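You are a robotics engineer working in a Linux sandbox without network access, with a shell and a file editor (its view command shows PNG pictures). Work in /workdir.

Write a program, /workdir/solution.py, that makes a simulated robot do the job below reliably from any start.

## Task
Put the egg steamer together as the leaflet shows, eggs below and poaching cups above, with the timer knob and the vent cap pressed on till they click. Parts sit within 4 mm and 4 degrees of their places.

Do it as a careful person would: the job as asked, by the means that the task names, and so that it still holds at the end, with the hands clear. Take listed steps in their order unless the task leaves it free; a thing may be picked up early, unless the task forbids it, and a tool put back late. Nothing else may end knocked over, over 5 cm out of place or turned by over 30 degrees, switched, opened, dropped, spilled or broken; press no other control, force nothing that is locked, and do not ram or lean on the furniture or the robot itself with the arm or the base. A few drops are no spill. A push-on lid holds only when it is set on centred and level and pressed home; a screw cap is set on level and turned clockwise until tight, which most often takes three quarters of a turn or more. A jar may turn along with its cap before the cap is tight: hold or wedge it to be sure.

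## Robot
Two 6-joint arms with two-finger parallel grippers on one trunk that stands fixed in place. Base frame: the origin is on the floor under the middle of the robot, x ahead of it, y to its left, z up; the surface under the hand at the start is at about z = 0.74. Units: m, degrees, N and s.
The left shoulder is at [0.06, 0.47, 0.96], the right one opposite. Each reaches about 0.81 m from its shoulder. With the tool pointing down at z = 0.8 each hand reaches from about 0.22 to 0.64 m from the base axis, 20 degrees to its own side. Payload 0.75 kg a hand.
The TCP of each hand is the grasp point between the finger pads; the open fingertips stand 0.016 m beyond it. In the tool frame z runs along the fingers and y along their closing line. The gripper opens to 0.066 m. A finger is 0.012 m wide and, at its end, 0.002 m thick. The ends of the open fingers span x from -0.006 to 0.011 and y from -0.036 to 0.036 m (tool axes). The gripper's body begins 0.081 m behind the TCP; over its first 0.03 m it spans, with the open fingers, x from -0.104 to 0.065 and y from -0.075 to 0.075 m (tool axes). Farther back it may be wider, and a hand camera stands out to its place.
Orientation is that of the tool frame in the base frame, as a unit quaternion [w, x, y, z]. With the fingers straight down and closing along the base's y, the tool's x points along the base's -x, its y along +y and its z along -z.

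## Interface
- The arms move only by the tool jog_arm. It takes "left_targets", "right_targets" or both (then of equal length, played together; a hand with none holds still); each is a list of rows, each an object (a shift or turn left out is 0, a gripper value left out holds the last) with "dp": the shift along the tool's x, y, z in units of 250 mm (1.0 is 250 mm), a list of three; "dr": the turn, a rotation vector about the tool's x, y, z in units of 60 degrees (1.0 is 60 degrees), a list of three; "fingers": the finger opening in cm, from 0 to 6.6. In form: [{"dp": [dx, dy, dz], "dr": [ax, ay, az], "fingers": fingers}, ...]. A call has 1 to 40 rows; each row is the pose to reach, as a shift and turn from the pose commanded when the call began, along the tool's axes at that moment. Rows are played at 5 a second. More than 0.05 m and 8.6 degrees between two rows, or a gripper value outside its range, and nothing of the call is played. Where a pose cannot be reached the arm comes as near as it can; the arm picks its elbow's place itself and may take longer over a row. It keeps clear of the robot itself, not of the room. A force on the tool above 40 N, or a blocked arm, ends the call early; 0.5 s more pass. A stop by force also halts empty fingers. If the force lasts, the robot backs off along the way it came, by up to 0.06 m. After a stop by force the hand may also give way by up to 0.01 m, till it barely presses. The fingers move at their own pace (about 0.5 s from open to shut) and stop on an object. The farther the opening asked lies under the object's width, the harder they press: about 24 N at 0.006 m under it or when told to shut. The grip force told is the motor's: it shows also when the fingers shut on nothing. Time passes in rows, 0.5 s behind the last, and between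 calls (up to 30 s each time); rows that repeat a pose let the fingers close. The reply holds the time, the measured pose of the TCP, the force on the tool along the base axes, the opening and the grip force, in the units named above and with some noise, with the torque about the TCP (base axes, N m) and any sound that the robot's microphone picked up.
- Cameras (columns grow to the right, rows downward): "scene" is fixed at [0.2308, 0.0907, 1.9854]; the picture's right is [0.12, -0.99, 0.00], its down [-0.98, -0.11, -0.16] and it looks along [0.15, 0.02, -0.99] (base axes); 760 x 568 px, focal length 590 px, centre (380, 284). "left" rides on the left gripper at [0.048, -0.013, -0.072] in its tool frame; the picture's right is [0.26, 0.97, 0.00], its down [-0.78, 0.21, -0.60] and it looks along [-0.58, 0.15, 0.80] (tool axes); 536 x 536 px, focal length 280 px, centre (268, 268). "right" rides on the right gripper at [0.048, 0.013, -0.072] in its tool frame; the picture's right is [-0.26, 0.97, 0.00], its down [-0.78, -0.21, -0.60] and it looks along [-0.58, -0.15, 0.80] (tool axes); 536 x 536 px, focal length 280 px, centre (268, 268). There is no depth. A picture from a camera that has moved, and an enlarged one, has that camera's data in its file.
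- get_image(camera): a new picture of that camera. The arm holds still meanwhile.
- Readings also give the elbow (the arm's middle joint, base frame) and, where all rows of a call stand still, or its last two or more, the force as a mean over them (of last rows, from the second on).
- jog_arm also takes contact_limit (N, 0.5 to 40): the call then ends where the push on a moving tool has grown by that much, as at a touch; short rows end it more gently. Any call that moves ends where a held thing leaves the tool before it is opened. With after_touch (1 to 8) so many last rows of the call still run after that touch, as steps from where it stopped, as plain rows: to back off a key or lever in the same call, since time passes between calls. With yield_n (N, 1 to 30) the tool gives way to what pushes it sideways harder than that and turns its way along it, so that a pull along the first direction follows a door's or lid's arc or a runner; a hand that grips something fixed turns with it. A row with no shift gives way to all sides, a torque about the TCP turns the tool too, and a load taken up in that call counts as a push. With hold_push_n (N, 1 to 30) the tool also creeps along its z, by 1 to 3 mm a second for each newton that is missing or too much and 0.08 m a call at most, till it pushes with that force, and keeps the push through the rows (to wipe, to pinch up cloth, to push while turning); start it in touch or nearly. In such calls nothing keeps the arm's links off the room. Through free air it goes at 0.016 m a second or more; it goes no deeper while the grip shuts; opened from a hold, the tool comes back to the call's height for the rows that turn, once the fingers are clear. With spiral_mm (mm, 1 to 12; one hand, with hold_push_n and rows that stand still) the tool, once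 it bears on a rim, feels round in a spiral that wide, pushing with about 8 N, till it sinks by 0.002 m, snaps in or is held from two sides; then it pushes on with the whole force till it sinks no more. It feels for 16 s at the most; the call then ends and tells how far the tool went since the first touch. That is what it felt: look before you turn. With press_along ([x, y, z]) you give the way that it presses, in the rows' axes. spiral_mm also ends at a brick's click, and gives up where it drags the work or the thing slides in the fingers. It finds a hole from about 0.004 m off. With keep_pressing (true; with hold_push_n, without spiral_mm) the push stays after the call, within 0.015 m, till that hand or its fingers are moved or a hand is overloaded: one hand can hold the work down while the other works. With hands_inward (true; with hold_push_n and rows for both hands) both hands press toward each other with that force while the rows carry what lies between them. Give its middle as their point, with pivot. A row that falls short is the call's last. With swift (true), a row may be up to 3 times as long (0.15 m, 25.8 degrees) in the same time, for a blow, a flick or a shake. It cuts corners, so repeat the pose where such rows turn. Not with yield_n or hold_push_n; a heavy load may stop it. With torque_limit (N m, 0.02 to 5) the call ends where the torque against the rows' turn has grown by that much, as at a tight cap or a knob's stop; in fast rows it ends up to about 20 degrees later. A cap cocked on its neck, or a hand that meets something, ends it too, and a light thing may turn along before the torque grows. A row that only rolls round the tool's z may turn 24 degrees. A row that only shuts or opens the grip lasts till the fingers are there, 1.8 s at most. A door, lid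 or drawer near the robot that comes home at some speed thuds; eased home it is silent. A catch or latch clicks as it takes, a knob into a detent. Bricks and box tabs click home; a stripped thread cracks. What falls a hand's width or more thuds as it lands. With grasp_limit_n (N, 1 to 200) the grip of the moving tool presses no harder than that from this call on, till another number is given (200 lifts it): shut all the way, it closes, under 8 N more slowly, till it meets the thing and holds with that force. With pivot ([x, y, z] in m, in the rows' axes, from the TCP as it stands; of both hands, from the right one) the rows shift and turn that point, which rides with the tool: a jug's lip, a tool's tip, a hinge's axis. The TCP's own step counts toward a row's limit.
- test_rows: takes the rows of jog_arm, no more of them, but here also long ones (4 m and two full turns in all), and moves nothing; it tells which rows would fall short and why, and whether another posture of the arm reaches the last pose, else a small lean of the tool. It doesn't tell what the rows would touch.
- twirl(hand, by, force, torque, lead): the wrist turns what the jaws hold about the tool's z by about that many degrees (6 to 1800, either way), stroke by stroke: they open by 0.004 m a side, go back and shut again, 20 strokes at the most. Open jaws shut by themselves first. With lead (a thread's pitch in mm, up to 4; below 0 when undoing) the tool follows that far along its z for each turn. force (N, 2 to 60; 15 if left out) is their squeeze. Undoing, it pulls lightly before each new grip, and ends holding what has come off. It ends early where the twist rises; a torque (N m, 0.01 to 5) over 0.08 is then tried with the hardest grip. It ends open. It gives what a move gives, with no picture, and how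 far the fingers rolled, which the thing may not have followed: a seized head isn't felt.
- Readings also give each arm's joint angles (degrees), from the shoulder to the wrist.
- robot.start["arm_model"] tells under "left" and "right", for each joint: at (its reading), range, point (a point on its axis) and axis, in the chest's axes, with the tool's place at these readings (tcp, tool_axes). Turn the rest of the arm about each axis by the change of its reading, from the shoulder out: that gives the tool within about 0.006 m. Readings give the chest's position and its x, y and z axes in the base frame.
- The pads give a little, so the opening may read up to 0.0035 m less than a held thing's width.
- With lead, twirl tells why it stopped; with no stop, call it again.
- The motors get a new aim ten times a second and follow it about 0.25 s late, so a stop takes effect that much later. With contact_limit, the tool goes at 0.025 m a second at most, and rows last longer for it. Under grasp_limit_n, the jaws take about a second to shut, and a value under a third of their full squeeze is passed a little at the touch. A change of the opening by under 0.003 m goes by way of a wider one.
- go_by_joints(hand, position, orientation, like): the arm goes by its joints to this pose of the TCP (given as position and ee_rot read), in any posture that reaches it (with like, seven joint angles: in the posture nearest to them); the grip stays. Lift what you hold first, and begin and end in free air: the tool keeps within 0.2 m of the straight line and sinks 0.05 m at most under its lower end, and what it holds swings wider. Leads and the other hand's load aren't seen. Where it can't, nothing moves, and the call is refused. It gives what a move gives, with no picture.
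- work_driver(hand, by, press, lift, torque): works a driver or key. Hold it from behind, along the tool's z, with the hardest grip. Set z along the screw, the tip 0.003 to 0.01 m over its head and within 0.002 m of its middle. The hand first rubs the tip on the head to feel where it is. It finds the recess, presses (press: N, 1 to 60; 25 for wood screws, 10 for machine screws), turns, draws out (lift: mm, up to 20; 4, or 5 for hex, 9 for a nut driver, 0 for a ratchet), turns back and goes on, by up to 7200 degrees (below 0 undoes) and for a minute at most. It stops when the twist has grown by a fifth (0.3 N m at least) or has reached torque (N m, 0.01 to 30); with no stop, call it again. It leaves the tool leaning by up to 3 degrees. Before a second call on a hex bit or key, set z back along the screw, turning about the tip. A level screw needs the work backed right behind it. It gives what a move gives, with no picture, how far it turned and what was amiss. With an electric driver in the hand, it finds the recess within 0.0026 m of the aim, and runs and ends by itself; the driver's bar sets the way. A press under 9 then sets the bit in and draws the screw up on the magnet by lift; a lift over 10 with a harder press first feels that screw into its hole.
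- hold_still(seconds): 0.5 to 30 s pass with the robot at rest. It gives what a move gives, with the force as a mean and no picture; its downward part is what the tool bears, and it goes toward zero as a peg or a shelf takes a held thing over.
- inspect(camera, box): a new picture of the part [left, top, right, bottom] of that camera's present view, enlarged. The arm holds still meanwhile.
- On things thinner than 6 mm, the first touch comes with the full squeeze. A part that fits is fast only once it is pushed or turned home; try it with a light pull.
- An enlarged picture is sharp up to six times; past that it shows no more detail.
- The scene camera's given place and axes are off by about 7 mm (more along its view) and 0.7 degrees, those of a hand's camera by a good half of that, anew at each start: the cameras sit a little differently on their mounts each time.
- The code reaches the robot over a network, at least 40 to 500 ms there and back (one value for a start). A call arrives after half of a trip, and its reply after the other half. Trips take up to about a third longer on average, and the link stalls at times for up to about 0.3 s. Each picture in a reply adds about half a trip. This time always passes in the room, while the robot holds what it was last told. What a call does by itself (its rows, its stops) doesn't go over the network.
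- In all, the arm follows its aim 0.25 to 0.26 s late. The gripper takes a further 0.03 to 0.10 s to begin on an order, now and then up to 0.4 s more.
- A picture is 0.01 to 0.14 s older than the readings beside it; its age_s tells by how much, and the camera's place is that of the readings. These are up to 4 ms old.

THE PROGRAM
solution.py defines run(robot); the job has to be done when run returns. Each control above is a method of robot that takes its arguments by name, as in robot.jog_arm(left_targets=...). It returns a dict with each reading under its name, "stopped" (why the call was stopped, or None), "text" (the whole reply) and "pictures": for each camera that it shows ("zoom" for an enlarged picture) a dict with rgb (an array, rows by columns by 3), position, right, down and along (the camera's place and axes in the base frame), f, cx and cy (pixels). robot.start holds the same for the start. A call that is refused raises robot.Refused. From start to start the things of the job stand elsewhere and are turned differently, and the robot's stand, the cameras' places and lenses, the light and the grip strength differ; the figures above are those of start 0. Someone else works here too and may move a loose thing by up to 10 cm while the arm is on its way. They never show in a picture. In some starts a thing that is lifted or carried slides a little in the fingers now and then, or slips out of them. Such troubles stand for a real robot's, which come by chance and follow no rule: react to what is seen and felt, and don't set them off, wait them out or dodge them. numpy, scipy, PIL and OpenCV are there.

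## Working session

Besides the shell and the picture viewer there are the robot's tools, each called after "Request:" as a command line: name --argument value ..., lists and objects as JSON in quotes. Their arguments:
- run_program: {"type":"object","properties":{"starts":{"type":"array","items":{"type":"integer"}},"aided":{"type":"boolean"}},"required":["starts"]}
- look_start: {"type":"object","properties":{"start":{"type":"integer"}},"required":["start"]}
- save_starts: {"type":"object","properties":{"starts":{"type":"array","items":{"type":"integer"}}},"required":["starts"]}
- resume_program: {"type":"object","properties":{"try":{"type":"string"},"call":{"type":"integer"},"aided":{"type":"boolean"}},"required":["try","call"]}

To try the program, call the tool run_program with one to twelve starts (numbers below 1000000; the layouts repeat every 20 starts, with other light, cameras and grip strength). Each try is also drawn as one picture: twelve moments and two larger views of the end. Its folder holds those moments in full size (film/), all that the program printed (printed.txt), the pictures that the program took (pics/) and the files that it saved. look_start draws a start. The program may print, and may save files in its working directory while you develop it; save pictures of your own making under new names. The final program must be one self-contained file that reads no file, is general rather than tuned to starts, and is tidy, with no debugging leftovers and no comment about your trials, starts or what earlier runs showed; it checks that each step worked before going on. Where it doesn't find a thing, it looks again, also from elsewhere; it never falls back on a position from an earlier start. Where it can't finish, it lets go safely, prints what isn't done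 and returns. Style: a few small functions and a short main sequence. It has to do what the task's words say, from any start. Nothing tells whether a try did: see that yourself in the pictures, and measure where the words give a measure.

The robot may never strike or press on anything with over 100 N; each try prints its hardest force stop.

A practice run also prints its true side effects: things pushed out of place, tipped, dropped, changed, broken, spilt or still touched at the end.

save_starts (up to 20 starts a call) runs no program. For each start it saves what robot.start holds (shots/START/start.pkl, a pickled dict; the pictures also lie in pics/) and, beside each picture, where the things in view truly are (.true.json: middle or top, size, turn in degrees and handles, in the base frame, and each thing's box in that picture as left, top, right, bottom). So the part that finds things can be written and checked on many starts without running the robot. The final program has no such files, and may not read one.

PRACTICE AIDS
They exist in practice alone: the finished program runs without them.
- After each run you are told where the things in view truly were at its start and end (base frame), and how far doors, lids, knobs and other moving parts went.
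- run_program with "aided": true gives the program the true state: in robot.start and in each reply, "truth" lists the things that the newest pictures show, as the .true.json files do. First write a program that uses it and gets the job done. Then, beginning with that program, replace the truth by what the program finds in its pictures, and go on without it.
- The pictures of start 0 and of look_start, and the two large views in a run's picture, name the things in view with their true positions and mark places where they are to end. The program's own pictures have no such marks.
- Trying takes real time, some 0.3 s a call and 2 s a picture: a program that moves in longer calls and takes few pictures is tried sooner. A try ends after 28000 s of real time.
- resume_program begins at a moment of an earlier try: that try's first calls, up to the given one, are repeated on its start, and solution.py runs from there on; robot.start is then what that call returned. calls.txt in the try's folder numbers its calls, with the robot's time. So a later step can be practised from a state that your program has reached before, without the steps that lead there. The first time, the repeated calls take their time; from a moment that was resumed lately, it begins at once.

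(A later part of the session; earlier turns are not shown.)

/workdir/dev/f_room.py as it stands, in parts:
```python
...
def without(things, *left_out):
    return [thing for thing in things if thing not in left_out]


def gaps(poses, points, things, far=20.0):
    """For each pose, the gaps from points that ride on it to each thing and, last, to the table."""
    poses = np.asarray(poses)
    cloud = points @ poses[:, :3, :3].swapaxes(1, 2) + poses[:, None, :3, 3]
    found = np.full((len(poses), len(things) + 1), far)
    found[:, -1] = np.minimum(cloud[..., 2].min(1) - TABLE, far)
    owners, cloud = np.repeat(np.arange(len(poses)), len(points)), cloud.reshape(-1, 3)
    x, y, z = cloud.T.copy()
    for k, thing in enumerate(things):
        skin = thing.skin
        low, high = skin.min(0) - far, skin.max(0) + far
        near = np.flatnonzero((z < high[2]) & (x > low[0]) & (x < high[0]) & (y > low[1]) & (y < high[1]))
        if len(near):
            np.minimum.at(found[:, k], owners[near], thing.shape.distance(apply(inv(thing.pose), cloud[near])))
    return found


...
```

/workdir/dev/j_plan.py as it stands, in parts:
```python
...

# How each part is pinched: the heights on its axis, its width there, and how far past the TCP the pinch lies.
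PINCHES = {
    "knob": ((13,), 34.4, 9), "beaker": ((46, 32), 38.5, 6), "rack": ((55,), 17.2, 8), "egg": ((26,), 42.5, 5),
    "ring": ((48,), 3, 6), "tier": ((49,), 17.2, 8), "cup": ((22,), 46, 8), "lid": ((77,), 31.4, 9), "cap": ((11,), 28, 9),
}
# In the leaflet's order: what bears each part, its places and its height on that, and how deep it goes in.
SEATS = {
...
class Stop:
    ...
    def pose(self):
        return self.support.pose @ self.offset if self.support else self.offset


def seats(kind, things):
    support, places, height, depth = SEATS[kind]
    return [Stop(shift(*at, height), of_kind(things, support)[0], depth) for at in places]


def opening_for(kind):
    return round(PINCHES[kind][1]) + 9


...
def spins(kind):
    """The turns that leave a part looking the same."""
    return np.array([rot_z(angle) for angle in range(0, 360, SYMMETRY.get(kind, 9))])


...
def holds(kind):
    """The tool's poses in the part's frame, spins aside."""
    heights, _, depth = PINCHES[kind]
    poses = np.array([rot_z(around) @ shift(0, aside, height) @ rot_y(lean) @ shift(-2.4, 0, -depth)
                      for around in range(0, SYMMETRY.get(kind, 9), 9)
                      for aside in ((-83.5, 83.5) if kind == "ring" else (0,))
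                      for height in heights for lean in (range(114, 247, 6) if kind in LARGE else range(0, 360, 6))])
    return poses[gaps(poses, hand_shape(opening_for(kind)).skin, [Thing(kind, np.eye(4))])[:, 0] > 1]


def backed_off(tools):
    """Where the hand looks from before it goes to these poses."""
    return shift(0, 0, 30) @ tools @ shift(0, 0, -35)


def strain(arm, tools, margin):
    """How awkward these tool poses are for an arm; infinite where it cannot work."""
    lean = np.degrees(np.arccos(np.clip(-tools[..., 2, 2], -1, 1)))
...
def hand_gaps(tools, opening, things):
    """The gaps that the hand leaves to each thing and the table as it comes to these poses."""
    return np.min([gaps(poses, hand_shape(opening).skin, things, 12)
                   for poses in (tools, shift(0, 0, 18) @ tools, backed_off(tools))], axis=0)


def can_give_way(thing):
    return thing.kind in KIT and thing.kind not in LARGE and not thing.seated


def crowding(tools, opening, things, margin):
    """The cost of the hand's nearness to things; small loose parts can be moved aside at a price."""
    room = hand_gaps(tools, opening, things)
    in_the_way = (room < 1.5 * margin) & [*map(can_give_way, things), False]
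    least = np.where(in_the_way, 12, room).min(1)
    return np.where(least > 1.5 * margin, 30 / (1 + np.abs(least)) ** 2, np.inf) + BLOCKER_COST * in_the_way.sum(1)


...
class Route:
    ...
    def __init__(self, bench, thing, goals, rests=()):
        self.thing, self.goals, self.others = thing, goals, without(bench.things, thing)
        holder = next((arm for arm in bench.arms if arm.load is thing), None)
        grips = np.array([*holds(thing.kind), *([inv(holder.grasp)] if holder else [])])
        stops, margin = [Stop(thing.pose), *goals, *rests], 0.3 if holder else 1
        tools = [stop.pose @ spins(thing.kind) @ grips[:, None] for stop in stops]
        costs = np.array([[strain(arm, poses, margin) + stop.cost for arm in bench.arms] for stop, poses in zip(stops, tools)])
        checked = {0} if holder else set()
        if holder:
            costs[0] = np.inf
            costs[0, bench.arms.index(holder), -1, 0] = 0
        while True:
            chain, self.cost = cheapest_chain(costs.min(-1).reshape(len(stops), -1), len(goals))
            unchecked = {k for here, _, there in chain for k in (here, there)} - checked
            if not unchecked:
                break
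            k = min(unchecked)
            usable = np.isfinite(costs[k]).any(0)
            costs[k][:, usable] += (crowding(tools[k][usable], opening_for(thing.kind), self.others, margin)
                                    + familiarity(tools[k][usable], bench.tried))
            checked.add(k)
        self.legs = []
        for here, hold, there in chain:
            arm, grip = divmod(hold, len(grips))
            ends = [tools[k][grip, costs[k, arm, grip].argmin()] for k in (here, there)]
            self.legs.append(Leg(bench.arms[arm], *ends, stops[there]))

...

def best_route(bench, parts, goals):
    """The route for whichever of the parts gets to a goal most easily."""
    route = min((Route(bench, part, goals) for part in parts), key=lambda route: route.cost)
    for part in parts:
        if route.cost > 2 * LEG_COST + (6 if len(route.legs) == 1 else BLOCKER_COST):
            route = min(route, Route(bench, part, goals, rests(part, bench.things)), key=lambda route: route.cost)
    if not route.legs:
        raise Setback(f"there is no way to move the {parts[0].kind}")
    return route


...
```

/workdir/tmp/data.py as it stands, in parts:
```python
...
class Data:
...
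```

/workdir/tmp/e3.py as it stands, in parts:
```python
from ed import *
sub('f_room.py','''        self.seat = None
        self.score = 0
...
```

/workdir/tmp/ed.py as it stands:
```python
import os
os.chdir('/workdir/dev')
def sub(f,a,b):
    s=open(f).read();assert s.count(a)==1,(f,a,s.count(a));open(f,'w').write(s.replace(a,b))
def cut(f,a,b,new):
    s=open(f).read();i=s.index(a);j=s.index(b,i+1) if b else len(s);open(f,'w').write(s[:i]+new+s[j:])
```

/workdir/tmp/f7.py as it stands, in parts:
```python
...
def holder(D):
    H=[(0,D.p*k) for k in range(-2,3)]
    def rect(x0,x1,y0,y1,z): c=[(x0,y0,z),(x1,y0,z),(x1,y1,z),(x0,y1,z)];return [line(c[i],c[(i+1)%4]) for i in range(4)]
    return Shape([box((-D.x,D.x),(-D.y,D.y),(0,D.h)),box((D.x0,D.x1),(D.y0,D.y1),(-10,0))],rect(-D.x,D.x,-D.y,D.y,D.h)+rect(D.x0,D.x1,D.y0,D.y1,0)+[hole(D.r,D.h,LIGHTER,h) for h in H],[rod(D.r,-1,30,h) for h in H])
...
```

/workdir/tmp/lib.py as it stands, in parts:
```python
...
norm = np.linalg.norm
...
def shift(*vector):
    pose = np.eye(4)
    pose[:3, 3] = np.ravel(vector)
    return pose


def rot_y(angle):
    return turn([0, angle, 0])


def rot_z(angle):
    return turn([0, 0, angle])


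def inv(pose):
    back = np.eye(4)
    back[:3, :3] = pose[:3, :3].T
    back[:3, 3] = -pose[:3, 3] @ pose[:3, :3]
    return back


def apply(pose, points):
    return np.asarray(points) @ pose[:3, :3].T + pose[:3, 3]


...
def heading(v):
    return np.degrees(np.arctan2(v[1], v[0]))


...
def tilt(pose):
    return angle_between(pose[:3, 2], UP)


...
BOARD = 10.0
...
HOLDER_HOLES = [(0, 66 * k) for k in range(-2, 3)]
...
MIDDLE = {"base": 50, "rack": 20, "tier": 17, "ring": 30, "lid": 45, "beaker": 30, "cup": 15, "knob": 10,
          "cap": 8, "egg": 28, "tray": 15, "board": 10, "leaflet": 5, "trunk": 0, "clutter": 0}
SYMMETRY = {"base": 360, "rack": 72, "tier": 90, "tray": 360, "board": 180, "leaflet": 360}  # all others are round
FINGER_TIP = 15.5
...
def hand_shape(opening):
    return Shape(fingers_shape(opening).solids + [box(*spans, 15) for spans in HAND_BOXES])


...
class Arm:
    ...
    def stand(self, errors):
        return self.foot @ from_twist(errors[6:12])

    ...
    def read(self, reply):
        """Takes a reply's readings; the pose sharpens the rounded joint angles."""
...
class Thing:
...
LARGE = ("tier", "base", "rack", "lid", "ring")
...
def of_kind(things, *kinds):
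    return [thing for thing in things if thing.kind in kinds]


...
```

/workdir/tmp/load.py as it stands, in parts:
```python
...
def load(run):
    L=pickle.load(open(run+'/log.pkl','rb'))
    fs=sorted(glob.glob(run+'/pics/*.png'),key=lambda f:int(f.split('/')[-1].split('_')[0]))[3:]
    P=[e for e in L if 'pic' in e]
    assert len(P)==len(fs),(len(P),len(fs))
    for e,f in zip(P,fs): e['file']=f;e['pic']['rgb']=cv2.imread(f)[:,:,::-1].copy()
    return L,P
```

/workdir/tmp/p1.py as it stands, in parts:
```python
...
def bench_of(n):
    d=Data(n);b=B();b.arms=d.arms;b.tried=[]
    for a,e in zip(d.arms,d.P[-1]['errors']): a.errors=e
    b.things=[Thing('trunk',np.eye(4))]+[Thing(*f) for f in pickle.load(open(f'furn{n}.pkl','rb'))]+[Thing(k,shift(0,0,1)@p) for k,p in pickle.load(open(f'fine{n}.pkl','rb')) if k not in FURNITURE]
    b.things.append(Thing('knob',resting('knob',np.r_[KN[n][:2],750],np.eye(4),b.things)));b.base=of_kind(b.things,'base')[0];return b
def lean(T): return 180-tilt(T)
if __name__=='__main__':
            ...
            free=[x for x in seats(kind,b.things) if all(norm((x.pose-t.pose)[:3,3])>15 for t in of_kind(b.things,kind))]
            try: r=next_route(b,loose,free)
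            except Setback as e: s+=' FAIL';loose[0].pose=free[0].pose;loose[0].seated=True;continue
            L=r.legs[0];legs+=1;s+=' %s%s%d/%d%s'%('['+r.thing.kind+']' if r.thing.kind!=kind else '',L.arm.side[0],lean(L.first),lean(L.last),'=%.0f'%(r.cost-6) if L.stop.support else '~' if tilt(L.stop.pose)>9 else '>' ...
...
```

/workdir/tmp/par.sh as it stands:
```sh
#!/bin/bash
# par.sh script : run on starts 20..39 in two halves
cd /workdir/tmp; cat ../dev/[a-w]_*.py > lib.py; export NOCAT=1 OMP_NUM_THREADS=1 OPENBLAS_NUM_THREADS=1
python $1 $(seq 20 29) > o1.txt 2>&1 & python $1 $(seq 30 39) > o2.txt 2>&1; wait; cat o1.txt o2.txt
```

```bash
cd /workdir/tmp && sed -i "s/    b.things.append(Thing('knob',resting('knob',np.r_\[KN\[n\]\[:2\],750\],np.eye(4),b.things)));b.base/    b.base/" p1.py && time timeout 570 ./par.sh p1.py
```

```text
20 21 11  knob: l36/35=4 beaker: r13/14~ l39/47=7 rack: l17/17=2 egg: l6/5=1 l1/17=2 l19/12~ l47/47=6 r29/60> l24/23=6 FAIL ring: l5/5=1 tier: r0/0> l36/35=2 cup: l11/11=2 l1/17=3 l30/29=5 l30/29=6 lid: r17/18> l24/23=1 cap: r17/18> l23/23=5
21 16 7  knob: r18/18=2 beaker: r36/36=3 rack: l16/23=2 egg: l5/5=1 l29/29=3 l29/29=4 l29/60=7 FAIL ring: l5/5=1 tier: r54/54=6 cup: l11/11=2 l17/17=3 l36/35=5 l6/8~ l45/36=6 lid: r54/54=7 cap: l40/41=9
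22 17 14  knob: r0/0=1 beaker: r11/12=1 rack: l18/17=2 egg: l6/5=1 r17/18=2 l9/29=3 l0/0> r30/30=5 FAIL ring: l5/5=1 tier: r36/36=3 cup: l11/11=2 l11/12=3 l36/36=5 l29/29=6 lid: r35/36=3 cap: r11/12> l30/30=5
23 19 12  knob: r30/30=4 beaker: r42/42=4 rack: l11/11=1 egg: l0/0=1 l10/11=2 l24/65=10 r28/60> l24/23=4 FAIL ring: l5/5=0 tier: r0/0> l48/47=5 cup: l5/5=2 l6/17=3 l29/29=5 l29/29=5 lid: r5/6> l24/23=1 cap: r17/17> l23/23=5
24 15 10  knob: r0/0=1 beaker: r18/18=1 rack: l36/35=3 egg: l23/23=2 r18/18=3 l42/41=5 r41/42=6 FAIL ring: l29/29=2 tier: r30/30=3 cup: r17/18=3 r4/24=4 l13/29=4 FAIL lid: r36/36=3 cap: r0/0> r41/42=6
25 15 8  knob: r17/18=3 beaker: r35/36=3 rack: l18/17=2 egg: l5/5=2 l23/23=4 l35/54=7 FAIL FAIL ring: l5/6=1 tier: r53/54=6 cup: l11/11=2 l11/11=3 l35/35=5 l24/29=7 lid: r54/54=7 cap: r0/0> l30/29=5
26 18 9  knob: r0/0=1 beaker: r0/0=0 rack: l0/0> r36/36=3 egg: r12/12=2 r45/60=8 r7/1~ r53/42=7 r10/1~ r47/48=8 FAIL ring: [cup]l5/6> l5/6> r24/24=2 tier: r29/30=3 cup: r17/18=3 r6/24=4 r18/42=6 FAIL lid: r29/30=3 cap: FAIL
27 14 5  knob: r5/6=2 beaker: r18/18=1 rack: l34/41=3 egg: r18/18=2 l24/23=3 l33/53=7 r40/48=7 FAIL ring: l29/29=2 tier: r35/36=3 cup: l30/29=4 l30/29=4 r23/24=4 FAIL lid: r30/36=3 cap: r36/36=8
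28 14 5  knob: r18/17=2 beaker: r30/29=3 rack: l11/17=2 egg: l4/5=2 l23/23=4 r35/35=4 FAIL FAIL ring: l5/5=1 tier: r53/53=6 cup: l11/11=2 l11/11=3 l10/35=4 l34/35=5 lid: r54/53=6 cap: l4/29=4
29 16 11  knob: r6/5=2 beaker: r24/23=1 rack: l36/35=3 egg: l24/23=3 r20/18=3 l41/41=6 l20/23~ r46/48=7 FAIL ring: l23/23=2 tier: r36/35=3 cup: r24/23=4 r23/23=4 l30/29=4 FAIL lid: r35/35=3 cap: r5/6> r35/35=6
30 15 7  knob: r0/0=1 beaker: r12/12=1 rack: l17/17=1 egg: l6/5=1 r12/12=2 r9/36=3 l14/29=3 FAIL ring: l5/5=1 tier: r30/30=3 cup: l11/11=2 l11/11=2 r6/36=4 l36/35=5 lid: r29/30=3 cap: r36/36=8
31 15 6  knob: r0/0=1 beaker: r17/18=1 rack: l35/36=3 egg: r12/12=3 l29/59=8 l49/54=8 l4/7~ r46/48=7 FAIL ring: l23/23=2 tier: r30/30=3 cup: r18/18=3 r3/24=4 l9/30=4 FAIL lid: r36/36=3 cap: r36/36=8
32 21 13  knob: r36/36> l30/30=5 beaker: l47/48=6 rack: l9/18=1 egg: l5/6=1 l18/18=3 l22/24=4 r28/60> l30/29=5 FAIL ring: l5/6=1 tier: [cup]r0/0> r5/6> l18/18=1 cup: l5/6=2 l17/18=3 l14/42=5 r0/0> l30/30=5 lid: r17/18> l24/24=1 cap: l24/54=11
33 18 9  knob: r36/35=6 beaker: r41/41=4 rack: l11/11=1 egg: l1/0=1 l11/11=2 l11/11=2 l24/23=2 FAIL ring: l0/0=0 tier: r0/0> l24/23=2 cup: l6/5=1 l11/11=2 l23/23=4 l4/9~ l45/35=6 lid: r11/12> l30/29=2 cap: l30/29=8
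34 18 10  knob: FAIL beaker: l36/35=3 rack: [cup]r0/0> l24/24> r18/18=1 egg: r6/6=1 r12/11=2 r23/24=4 l6/6> r24/23=4 FAIL ring: l0/0> r6/5=0 tier: r18/18=1 cup: r12/12=3 r11/17=3 r23/23=5 r35/36=6 lid: r23/24=1 cap: r25/24=5
35 17 11  knob: FAIL beaker: r35/36=3 rack: [cup]l0/0> [egg]l12/12> l0/0> r36/36=3 egg: r12/12=1 r17/18=2 r35/36=5 FAIL FAIL ring: l11/12> r6/6=1 tier: r23/24=2 cup: r11/12=2 r24/24=4 r23/36=7 l0/0> r36/36=8 lid: r29/30=2 cap: FAIL
36 15 9  knob: r0/0=1 beaker: r18/18=1 rack: l42/41=4 egg: r3/18=2 l24/23=3 r41/42=5 l11/7~ l41/53=6 FAIL ring: l29/29=2 tier: r36/36=3 cup: r18/18=4 l2/29=4 l10/12> r23/24=4 FAIL lid: r35/36=3 cap: FAIL
37 14 5  knob: r0/0=2 beaker: r18/18=1 rack: l42/42=4 egg: l1/30=3 l3/54=5 r8/54=7 r31/54=12 FAIL ring: l29/30=2 tier: r36/36=3 cup: l10/30=4 r24/24=4 l12/30=4 FAIL lid: r36/36=3 cap: r36/36=8
38 15 8  knob: r18/18=3 beaker: r36/36=3 rack: l18/18=2 egg: l5/6=1 l29/30=4 l36/53=6 FAIL FAIL ring: l5/6=1 tier: r53/54=6 cup: l11/12=2 l11/12=3 l7/36=4 l30/29=5 lid: r60/60=7 cap: r17/18> l30/30=5
39 16 7  knob: r0/0=1 beaker: r5/6=1 rack: l0/0> r48/48=5 egg: r0/0=1 r11/12=2 r11/12=2 l40/48> r24/24=3 FAIL ring: FAIL tier: r18/18=1 cup: r6/6=2 r5/6=2 r24/24=4 r30/30=5 lid: r17/18=1 cap: r30/30=7
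real	1m32.334s
user	2m54.338s
sys	0m1.670s
```

```bash
cd /workdir/tmp
cat > p2.py <<'E'
from p1 import *
base=Thing('base',shift(0,0,741));rack=Thing('rack',base.pose@shift(0,0,40.5));T=[base,rack]
S=seats('egg',T);eggs=[Thing('egg',s.pose) for s in S]
def show(kind,stop,others,op,ang):
    h,w,d=PINCHES[kind]
    print(kind,op,[t.kind for t in others])
    for lean in range(-60,61,20):
        tools=np.array([stop.pose@rot_z(ang+a)@shift(0,0,h[0])@rot_y(180+lean)@shift(-2.4,0,-d) for a in range(0,181,15)])
        g=hand_gaps(tools,op,others);print('%4d'%lean,' '.join('%5.1f%s'%(r.min(),([t.kind[0] for t in others]+['T'])[r.argmin()]) for r in g))
show('egg',S[0],T+eggs[1:],51,18)
show('egg',S[0],T+eggs[1:],46,18)
ring=Thing('ring',base.pose@shift(0,0,58));tier=Thing('tier',base.pose@shift(0,0,111));T+=[ring,tier];S=seats('cup',T);cups=[Thing('cup',s.pose) for s in S]
show('cup',S[0],T+cups[1:],55,0)
show('cup',S[0],T+cups[1:],51,0)
lid=Thing('lid',base.pose@shift(0,0,122));T+=[lid];show('cap',seats('cap',T)[0],T,37,0)
E
python p2.py
```

```text
egg 51 ['base', 'rack', 'egg', 'egg', 'egg', 'egg']
 -60 -18.0e -17.0e -13.0e  -7.0r  -8.0e -10.0e -17.0e -18.0e  -8.0e   0.0e   4.0e   6.0r   6.0r
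 -40 -12.0e -11.0e  -9.0e  -4.0r  -5.0r  -2.0r  -5.0e -11.0e  -7.0e   0.0e   3.0e   4.0r   4.0r
 -20  -2.0e  -3.0e   0.0e   1.0r  -4.0r  -2.0r   0.0r   0.0r  -4.0e   0.0e   2.0e   3.0e   4.0r
   0   5.0e   0.0e   1.0e   1.0e   0.0e  -2.0r   0.0r  -2.0r  -1.0r   1.0e   1.0e   0.0e   3.0e
  20   5.0r   4.0e   2.0e   0.0e  -4.0e  -5.0e   0.0r  -2.0r  -4.0r  -3.0r   1.0r  -3.0e  -6.0e
  40   5.0r   5.0r   3.0e   0.0e  -7.0e -16.0e -11.0e  -4.0e  -6.0r  -4.0r  -7.0e -12.0e -15.0e
  60   6.0b   4.0b   4.0b   0.0e  -9.0e -19.0e -18.0e -11.0e  -9.0e -10.0e -14.0e -19.0e -17.0e
egg 46 ['base', 'rack', 'egg', 'egg', 'egg', 'egg']
 -60 -16.0e -16.0e -15.0e  -6.0r  -7.0e -12.0e -19.0e -16.0e  -6.0e   1.0e   6.0r   6.0r   6.0r
 -40 -11.0e -11.0e  -9.0e  -4.0r  -5.0r  -1.0e  -6.0e -11.0e  -5.0e   1.0e   4.0r   4.0r   4.0r
 -20  -1.0e  -1.0e   3.0e   1.0r  -4.0r   0.0r   2.0r   0.0e  -1.0e   2.0e   4.0r   4.0r   4.0r
   0   6.0r   2.0e   3.0e   3.0e   1.0e   0.0r   2.0r   0.0r   0.0r   3.0e   4.0e   1.0e   4.0e
  20   5.0r   5.0r   5.0r   2.0e  -2.0e  -4.0e   2.0r  -1.0r  -3.0r  -2.0r   0.0r  -1.0e  -5.0e
  40   5.0r   5.0r   5.0r   1.0e  -5.0e -14.0e -11.0e  -6.0e  -6.0r  -4.0r  -8.0e -12.0e -13.0e
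  60   6.0b   4.0b   4.0b   1.0e  -6.0e -17.0e -18.0e -13.0e  -7.0e -10.0e -16.0e -19.0e -15.0e
cup 55 ['base', 'rack', 'ring', 'tier', 'cup', 'cup', 'cup']
 -60  -4.0t  -6.0t  -6.0t  -6.0t  -5.0t  -1.0t   0.0c   0.0c   2.0c   3.0t   3.0t   3.0t   3.0t
 -40   2.0t   0.0c  -1.0t  -5.0t  -4.0t  -2.0t   1.0t   0.0c   2.0t   2.0t   2.0t   2.0t   2.0t
 -20   3.0t   3.0t   3.0t   1.0t  -5.0t  -2.0t   0.0t   1.0t   3.0t   3.0t   3.0t   3.0t   3.0t
   0   4.0t   4.0t   4.0t   4.0t   3.0t   0.0t   0.0t   0.0t   0.0t   4.0t   4.0t   4.0t   4.0t
  20   3.0t   3.0t   3.0t   3.0t   3.0t   3.0t   1.0t  -3.0t  -7.0t  -1.0t   3.0t   3.0t   3.0t
  40   3.0t   3.0t   3.0t   3.0t   3.0t   0.0c   1.0t  -2.0t  -5.0t  -3.0t  -2.0t   0.0c   1.0c
  60   4.0t   4.0t   4.0t   4.0t   2.0c   0.0c   0.0c  -2.0t  -4.0t  -4.0t  -2.0t  -3.0t  -3.0t
cup 51 ['base', 'rack', 'ring', 'tier', 'cup', 'cup', 'cup']
 -60  -4.0t  -6.0t  -6.0t  -6.0t  -4.0t  -1.0t   0.0c   0.0c   3.0t   3.0t   3.0t   3.0t   3.0t
 -40   2.0t   2.0t  -2.0t  -5.0t  -5.0t  -1.0t   2.0t   2.0t   2.0t   2.0t   2.0t   2.0t   2.0t
 -20   3.0t   3.0t   3.0t   1.0t  -4.0t  -1.0t   1.0t   2.0t   3.0t   3.0t   3.0t   3.0t   3.0t
   0   4.0t   4.0t   4.0t   4.0t   3.0t   0.0t   0.0t   0.0t   0.0t   4.0t   4.0t   4.0t   4.0t
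  20   3.0t   3.0t   3.0t   3.0t   3.0t   3.0t   1.0t  -1.0t  -6.0t  -1.0t   3.0t   3.0t   3.0t
  40   3.0t   3.0t   3.0t   3.0t   3.0t   1.0c   1.0c  -1.0t  -4.0t  -3.0t  -4.0t   1.0c   1.0c
  60   4.0t   4.0t   4.0t   4.0t   4.0t   0.0c   0.0c   0.0t  -4.0t  -4.0t  -3.0t  -3.0t  -3.0t
cap 37 ['base', 'rack', 'ring', 'tier', 'lid']
 -60   4.0l   4.0l   4.0l   4.0l   4.0l   4.0l   4.0l   4.0l   4.0l   4.0l   4.0l   4.0l   4.0l
 -40   3.0l   3.0l   3.0l   3.0l   3.0l   3.0l   3.0l   3.0l   3.0l   3.0l   3.0l   3.0l   3.0l
 -20   4.0l   4.0l   4.0l   4.0l   4.0l   4.0l   4.0l   4.0l   4.0l   4.0l   4.0l   4.0l   4.0l
   0   5.0l   5.0l   5.0l   5.0l   5.0l   5.0l   5.0l   5.0l   5.0l   5.0l   5.0l   5.0l   5.0l
  20   4.0l   4.0l   4.0l   4.0l   4.0l   4.0l   4.0l   4.0l   4.0l   4.0l   4.0l   4.0l   4.0l
  40   4.0l   4.0l   4.0l   4.0l   4.0l   4.0l   4.0l   4.0l   4.0l   4.0l   4.0l   4.0l   4.0l
  60   4.0l   4.0l   4.0l   4.0l   4.0l   4.0l   4.0l   4.0l   4.0l   4.0l   4.0l   4.0l   4.0l
```

```bash
cd /workdir/tmp && cat > e5.py <<'E'
from ed import *
sub('f_room.py','found = np.full((len(poses), len(things) + 1), far)','found = np.full((len(poses), len(things) + 1), far, float)')
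sub('f_room.py','far=20.0','far=20')
cut('j_plan.py','# How each part is pinched','# In the leaflet','''# How each part is pinched: the opening, and pairs of a height on its axis and the depth past the TCP that meets it.
PINCHES = {
    "knob": (34, [(13, 9)]), "beaker": (38, [(46, 6), (32, 6)]), "rack": (17, [(55, 8)]), "egg": (41, [(26, 7)]),
    "ring": (3, [(48, 6)]), "tier": (17, [(49, 8)]), "cup": (46, [(23, 8)]), "lid": (31, [(77, 9)]),
    "cap": (28, [(11, 9)]),
}
TIP_HOLD = shift(0, 0, 14.5) @ rot_y(180) @ shift(-2.4, 0, -FINGER_TIP)  # for the cap when it has sunk into a hole
''')
sub('j_plan.py','return round(PINCHES[kind][1]) + 9','return PINCHES[kind][0] + 7')
cut('j_plan.py','    heights, _, depth = PINCHES[kind]','def backed_off','''    poses = np.array([rot_z(around) @ shift(0, aside, height) @ rot_y(lean) @ shift(-2.4, 0, -depth)
                      for around in range(0, SYMMETRY.get(kind, 9), 9)
                      for aside in ((-83.5, 83.5) if kind == "ring" else (0,))
                      for height, depth in PINCHES[kind][1]
                      for lean in (range(114, 247, 6) if kind in LARGE else range(0, 360, 6))])
    return poses[gaps(poses, hand_shape(opening_for(kind)).skin, [Thing(kind, np.eye(4))])[:, 0] > 1]


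def has_sunk(thing, things):
    holes = apply(of_kind(things, "tray")[0].pose, [(*at, BOARD + MIDDLE["cap"]) for at in HOLDER_HOLES])
    return thing.kind == "cap" and norm(holes - thing.middle, axis=1).min() < 6


''')
sub('j_plan.py','''        grips = np.array([*holds(thing.kind), *([inv(holder.grasp)] if holder else [])])
''','''        special = [inv(holder.grasp)] if holder else [TIP_HOLD] * has_sunk(thing, self.others)
        grips = np.array([*holds(thing.kind), *special])
''')
sub('j_plan.py','[TIP_HOLD] * has_sunk(thing, self.others)','[TIP_HOLD] if has_sunk(thing, self.others) else []')
sub('j_plan.py','def best_route(','''def hardest_seat(bench, kind):
    """The free seat that is left when, of all filled, the one easiest to get at is emptied again and again."""
    fixed = [thing for thing in bench.things if not can_give_way(thing)]
    free = {seat: Thing(kind, seat.pose) for seat in seats(kind, fixed)
            if not any(part.seated and norm((seat.pose - part.pose)[:3, 3]) < 15 for part in of_kind(fixed, kind))}
    for filler in free.values():
        filler.seated = True

    def effort(seat):
        tools = (seat.pose @ spins(kind) @ holds(kind)[:, None]).reshape(-1, 4, 4)
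        costs = np.min([strain(arm, tools, 1) for arm in bench.arms], axis=0)
        usable, others = np.isfinite(costs), fixed + without(free.values(), free[seat])
        return np.min(costs[usable] + crowding(tools[usable], opening_for(kind), others, 1), initial=np.inf)
    while len(free) > 1:
        del free[min(free, key=effort)]
    return next(iter(free))


def best_route(''')
E
python e5.py; sed -i 's/try: r=next_route(b,loose,free)/free=[hardest_seat(b,kind)]\n            try: r=next_route(b,loose,free)/' p1.py;  time timeout 570 ./par.sh p1.py
```

```text
20 23 13  knob: l30/29=4 beaker: r13/14~ l39/47=6 rack: l17/17=2 egg: l13/29=3 l41/41=5 l19/13~ l47/47=5 r35/54> l12/11=1 r29/60> l6/5=1 ring: l5/5=1 tier: r0/0> l36/35=2 cup: l16/35=3 l36/35=4 l17/17=2 l11/11=2 lid: r17/18> l24/23=1 cap: r11/12> l24/23=5
21 18 7  knob: r18/18=2 beaker: r36/36=3 rack: l16/23=2 egg: l29/30=3 r47/48=6 l18/18=2 l35/53=7 l6/10~ l59/35=6 ring: l5/5=1 tier: r54/54=6 cup: l35/35=4 l35/36=5 l17/17=2 l6/8~ l45/35=4 lid: r54/54=7 cap: l34/35=9
22 17 7  knob: r0/0=1 beaker: r11/12=1 rack: l18/17=2 egg: l3/36=3 r23/24=2 l11/11=2 r17/18=2 r8/1~ l41/54=6 ring: l5/5=1 tier: r36/36=3 cup: l36/36=4 r23/24=3 l11/12=2 l17/17=2 lid: r35/36=3 cap: r37/36=9
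23 21 11  knob: r24/24=3 beaker: r42/42=4 rack: l11/11=1 egg: l22/23=2 l23/23=5 l24/65=9 r34/54=7 [cup]l5/6> l5/13~ l46/47=6 ring: l5/5=0 tier: r0/0> l48/47=5 cup: l0/23=3 l24/23=3 l5/5=2 l29/29=3 lid: r5/6> l24/23=1 cap: r17/17> l24/23=4
24 16 6  knob: r0/0=1 beaker: r18/18=1 rack: l36/35=3 egg: r42/42=6 l29/29=3 r24/24=2 l24/23=2 l51/54=14 ring: l29/29=2 tier: r30/30=3 cup: r22/42=5 l13/29=3 r23/24=3 r17/18=3 lid: r36/36=3 cap: r35/36=10
25 18 7  knob: r18/18=3 beaker: r35/36=3 rack: l18/17=2 egg: l30/29=3 r48/48=6 l35/54=6 l20/65=10 r20/5~ l41/53=7 ring: l5/6=1 tier: r53/54=6 cup: l36/35=4 l29/29=4 l12/11=2 l6/11=2 lid: r54/54=7 cap: r0/0> l30/29=6
26 21 14  knob: r0/0=1 beaker: r0/0=0 rack: l0/0> r36/36=3 egg: r41/42=5 FAIL r57/48=8 r38/66=10 r10/1~ r47/48=5 ring: [cup]l5/6> l5/6> r24/24=2 tier: r29/30=3 cup: r18/42=4 r30/48=4 r23/24=3 l6/6> r18/18=2 lid: r29/30=3 cap: r12/12> r36/36=6
27 16 5  knob: r6/6=2 beaker: r18/18=1 rack: l34/41=3 egg: r34/54=6 l29/29=3 r36/48=8 l23/23=2 l33/53=11 ring: l29/29=2 tier: r35/36=3 cup: r47/48=7 l30/29=3 r30/30=3 l29/29=4 lid: r30/36=3 cap: r36/36=8
28 17 8  knob: r18/17=2 beaker: r30/29=3 rack: l11/17=2 egg: l29/29=3 r48/47=5 l16/17=2 l27/65=14 l12/7~ l41/53=6 ring: l5/5=1 tier: r53/53=6 cup: l10/35=3 l30/29=4 l11/11=2 l9/11=2 lid: r54/53=6 cap: l4/29=4
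29 16 5  knob: r6/5=1 beaker: r24/23=1 rack: l36/35=3 egg: r47/47=7 l30/29=3 r29/29=2 l26/65=11 l39/47=11 ring: l23/23=2 tier: r36/35=3 cup: r47/47=6 l29/29=3 r24/23=3 l29/29=3 lid: r35/35=3 cap: r36/35=10
30 16 12  knob: r0/0=1 beaker: r12/12=1 rack: l17/17=1 egg: l14/29=3 r18/18=2 l18/17=1 r2/23> l12/11=1 FAIL ring: l5/5=1 tier: r30/30=3 cup: l0/29=3 r18/18=2 l11/11=2 l11/11=2 lid: r29/30=3 cap: r36/36=7
31 18 7  knob: r6/6=1 beaker: r17/18=1 rack: l35/36=3 egg: r41/42=5 l29/59=7 l4/7~ r46/48=6 l49/54=7 l7/1~ r41/54=6 ring: l23/23=2 tier: r30/30=3 cup: r21/42=4 l9/29=3 r24/24=2 r17/18=3 lid: r36/36=3 cap: r36/36=8
32 21 12  knob: r36/36> l30/30=4 beaker: l47/48=6 rack: l9/18=1 egg: l29/30=2 l22/24=5 l17/18=2 r28/60> l12/12=1 FAIL ring: l5/6=1 tier: [cup]r0/0> r5/6> l18/18=1 cup: l23/24=3 l30/30=4 l8/47=4 r0/0> l6/6=1 lid: r17/18> l24/24=1 cap: l24/54=11
33 19 8  knob: r36/35=6 beaker: r41/41=4 rack: l11/11=1 egg: l24/23=2 l24/23=4 l11/11=1 l11/11=1 l4/5=1 ring: l0/0=0 tier: r0/0> l24/23=2 cup: l23/23=3 l23/23=3 l11/11=2 l10/14~ l27/53=5 lid: r11/12> l30/29=2 cap: l30/29=7
34 19 9  knob: FAIL beaker: l36/35=3 rack: [cup]r0/0> l24/24> r18/18=1 egg: r29/30=2 r30/29=4 r24/24=2 l54/53=10 l22/24> r6/6=1 ring: l0/0> r6/5=0 tier: r18/18=1 cup: r1/29=3 r24/24=3 r18/18=2 r35/36=4 lid: r23/24=1 cap: r22/24=5
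35 20 11  knob: FAIL beaker: r35/36=3 rack: [cup]l0/0> [egg]l12/12> l0/0> r36/36=3 egg: r36/36=4 r42/42=5 r30/30=3 r12/12=1 r4/5~ r47/48=5 ring: l11/12> r6/6=1 tier: r23/24=2 cup: r42/42=5 r36/36=5 r13/18=4 l0/0> r12/12=2 lid: r29/30=2 cap: FAIL
36 16 10  knob: r0/0=1 beaker: r18/18=1 rack: l42/41=4 egg: r32/48=6 l30/29=3 r23/24=2 l43/65=18 FAIL ring: l29/29=2 tier: r36/36=3 cup: r23/48=6 l8/29=3 r24/24=3 l29/29=4 lid: r35/36=3 cap: l2/0> r35/36=7
37 16 5  knob: r6/6=1 beaker: r18/18=1 rack: l42/42=4 egg: r12/54=7 l7/36=2 r14/48=5 l41/48=6 r31/54=8 ring: l29/30=2 tier: r36/36=3 cup: r48/48=6 l12/30=3 r24/24=3 l10/30=3 lid: r36/36=3 cap: r36/36=7
38 18 8  knob: r18/18=2 beaker: r36/36=3 rack: l18/18=2 egg: l29/30=3 l30/30=6 l36/53=6 r13/7~ r41/54=5 l45/59=11 ring: l5/6=1 tier: r53/54=6 cup: l7/35=3 l30/30=4 l11/12=2 l11/12=2 lid: r60/60=7 cap: r23/23> l30/30=6
39 15 6  knob: r0/0=1 beaker: r5/6=1 rack: l0/0> r48/48=5 egg: r24/24=2 r17/18=4 r11/12=1 l34/54=6 FAIL ring: FAIL tier: r18/18=1 cup: r24/24=3 r23/24=3 r5/6=1 r24/24=3 lid: r17/18=1 cap: r30/30=7
real	1m26.680s
user	2m44.133s
sys	0m1.744s
```

```bash
cd /workdir/tmp && python - <<'E'
s=open('p1.py').read()
s=s.replace("def lean(T)","""def why(b,thing,pose):
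    k=thing.kind;tools=(pose@spins(k)@holds(k)[:,None]);oth=without(b.things,thing);out=f'\\n   {k} at {pose[:3,3].round()} tilt {tilt(pose):.0f} head {heading(pose[:3,2]):.0f}:'
    for a in b.arms:
        c=strain(a,tools,1);u=np.isfinite(c);out+=f' {a.side} {u.sum()}'
        if u.any():
            g=hand_gaps(tools[u],opening_for(k),oth);i=g.min(1).argmax();out+=f" best gap {g[i].min():.1f} {([t.kind for t in oth]+['T'])[g[i].argmin()]}"
            c[u]+=crowding(tools[u],opening_for(k),oth,1);ok=np.isfinite(c).any(1);out+=' leans '+','.join('%d'%round(np.degrees(np.arctan2(-h[0,2],-h[2,2]))) for h in holds(k)[ok])
    return out
def lean(T)""").replace("s+=' FAIL';","s+=' FAIL'+why(b,loose[0],loose[0].pose)+why(b,loose[0],free[0].pose)+'\\n';")
open('p1.py','w').write(s)
E
python p1.py 26 30 32 | cut -c1-330 > o1.txt & NOCAT=1 python p1.py 35 36 39 | cut -c1-330 > o2.txt; wait; cat o1.txt o2.txt | grep ' at '
```

```text
   egg at [686.  55. 742.] tilt 1 head -100: left 0 right 0
   egg at [ 692. -151.  789.] tilt 0 head -112: left 0 right 61 best gap -0.8 rack leans 
   egg at [655.  37. 741.] tilt 1 head -45: left 0 right 0
   egg at [469.  55. 789.] tilt 0 head -84: left 374 best gap 7.4 rack leans -66,-60,-54,-48,-42,-36,-30,-24,-18,-12,-6,0,6,12,18,24,30,36,42,48,54,60 right 132 best gap 5.1 egg leans -66,-60,-54,-48,-42,-36,-30,30,36,42,48,54,60
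   egg at [702. 289. 763.] tilt 90 head -95: left 0 right 0
   egg at [580. 184. 789.] tilt 0 head -167: left 387 best gap 7.4 rack leans -66,-60,-54,-48,-42,-36,-30,-24,-18,-12,-6,0,6,12,18,24,30,36,42,48,54,60 right 0
   knob at [ 398. -354.  751.] tilt 0 head 0: left 0 right 650 best gap 7.4 tray leans -54,-48,-42,-36,-30,-24,-18,-12,-6,0,6,12,18,24,30,36,42,48
   knob at [647.  -7. 775.] tilt 0 head -180: left 0 right 0
   cap at [ 602. -277.  737.] tilt 1 head -46: left 0 right 398 best gap 0.5 T leans 
   cap at [ 628. -137.  948.] tilt 0 head -180: left 0 right 132 best gap 4.7 lid leans -66,-60,-54,-48,-42,-36,-30,30,36,42,48,54,60,66
   egg at [628. 192. 770.] tilt 106 head 29: left 53 best gap 1.3 board leans  right 0
   egg at [536. -46. 789.] tilt 0 head -78: left 73 best gap 1.6 egg leans -66,-60,-54,-48,48,54 right 208 best gap 7.8 rack leans -66,-60,-54,-48,-42,-36,-30,-24,-18,-12,12,18,24,30,36,42,48,54,60
   egg at [657.  69. 762.] tilt 89 head 106: left 6 best gap -0.2 ring leans  right 0
   egg at [ 529. -148.  789.] tilt 0 head -157: left 0 right 452 best gap 7.4 rack leans -66,-60,-54,-48,-42,-36,-30,-24,-18,-12,-6,0,6,12,18,24,30,36,42,48,54,60
   ring at [616. 251. 751.] tilt 0 head 2: left 440 best gap 12.0 trunk leans -42,-36,-30,-24,-18,-12,-6,0,6,12,18,24,30,36,-42,-36,-30,-24,-18,-12,-6,0,6,12,18,24,30,36 right 0
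   ring at [ 568. -118.  799.] tilt 0 head -157: left 0 right 394 best gap 12.0 trunk leans -42,-36,-30,-24,-18,-12,-6,0,6,12,18,24,30,36,-42,-36,-30,-24,-18,-12,-6,0,6,12,18,24,30,36
```

```bash
cd /workdir/tmp && ls ../shots | tr '\n' ' '; cat > p3.py <<'E'
from p1 import *
import json
d=Data(20);m=d.start['arm_model']['left'];print(m['range'],m['at'])
for n in range(20,40):
    b=bench_of(n);s=''
    for t in of_kind(b.things,'egg','cup','cap','knob','beaker'):
        D=min(norm((t.middle-a.stand(a.errors)[:3,3])[:2]) for a in b.arms)
        if D>660: s+=f' {t.kind} {D:.0f} t{tilt(t.pose):.0f}'
    for k in('knob','beaker','rack'):
        D=min(norm((seats(k,b.things)[0].pose-a.stand(a.errors))[:2,3]) for a in b.arms)
        if D>690: s+=f' [{k} seat {D:.0f}]'
    T=json.load(open(glob.glob(f'../shots/{n-20}/pics/*scene.true.json')[0]));T=T if isinstance(T,list) else T.get('things',T)
    c0=[t for t in T if 'base' in t['name']][0];c1=[t for t in Data(n).truth if t['kind']=='base'][0]
    print(n,(1000*(np.array(c1['centre'])-c0['centre'])).round(),round(c1['yaw']-c0['yaw'],1),s)
E
python p3.py
```

```text
0 1 10 11 12 13 14 15 16 17 18 19 2 3 4 5 6 7 8 9 [[-175.0, 175.0], [-104.0, 70.0], [0.0, 0.0], [2.0, 178.0], [-175.0, 175.0], [-105.0, 126.0], [-175.0, 175.0]] [23.99, 13.49, 0.0, 84.57, 0.0, 83.21, 23.88]
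20 [0. 0. 0.] 0.0  [beaker seat 734]
21 [0. 1. 0.] 0.0  [beaker seat 696]
22 [0. 0. 0.] 0.0 
23 [0. 0. 0.] 0.0  [beaker seat 723]
24 [0. 0. 0.] 0.0  egg 664 t105
25 [0. 0. 0.] 0.0  [beaker seat 698]
26 [0. 0. 0.] 0.0  egg 744 t1
27 [0. 0. 0.] 0.0  [rack seat 693]
28 [0. 0. 0.] 0.0  [beaker seat 693]
29 [0. 0. 0.] 0.0  [rack seat 691]
30 [0. 0. 0.] 0.0  egg 744 t1
31 [0. 0. 0.] 0.0  cap 666 t0
32 [0. 0. 0.] 0.0  knob 695 t0 egg 665 t90 [beaker seat 734]
33 [0. 0. 0.] 0.0  knob 691 t0 [beaker seat 725]
34 [0. 0. 0.] 0.0  [knob seat 746] [beaker seat 700]
35 [0. 0. 0.] 0.0  [knob seat 749] [beaker seat 697]
36 [0. 0. 0.] 0.0 
37 [0. 0. 0.] 0.0 
38 [0. 0. 0.] 0.0  [beaker seat 701]
39 [0. 0. 0.] 0.0  cap 683 t0 egg 707 t89
```

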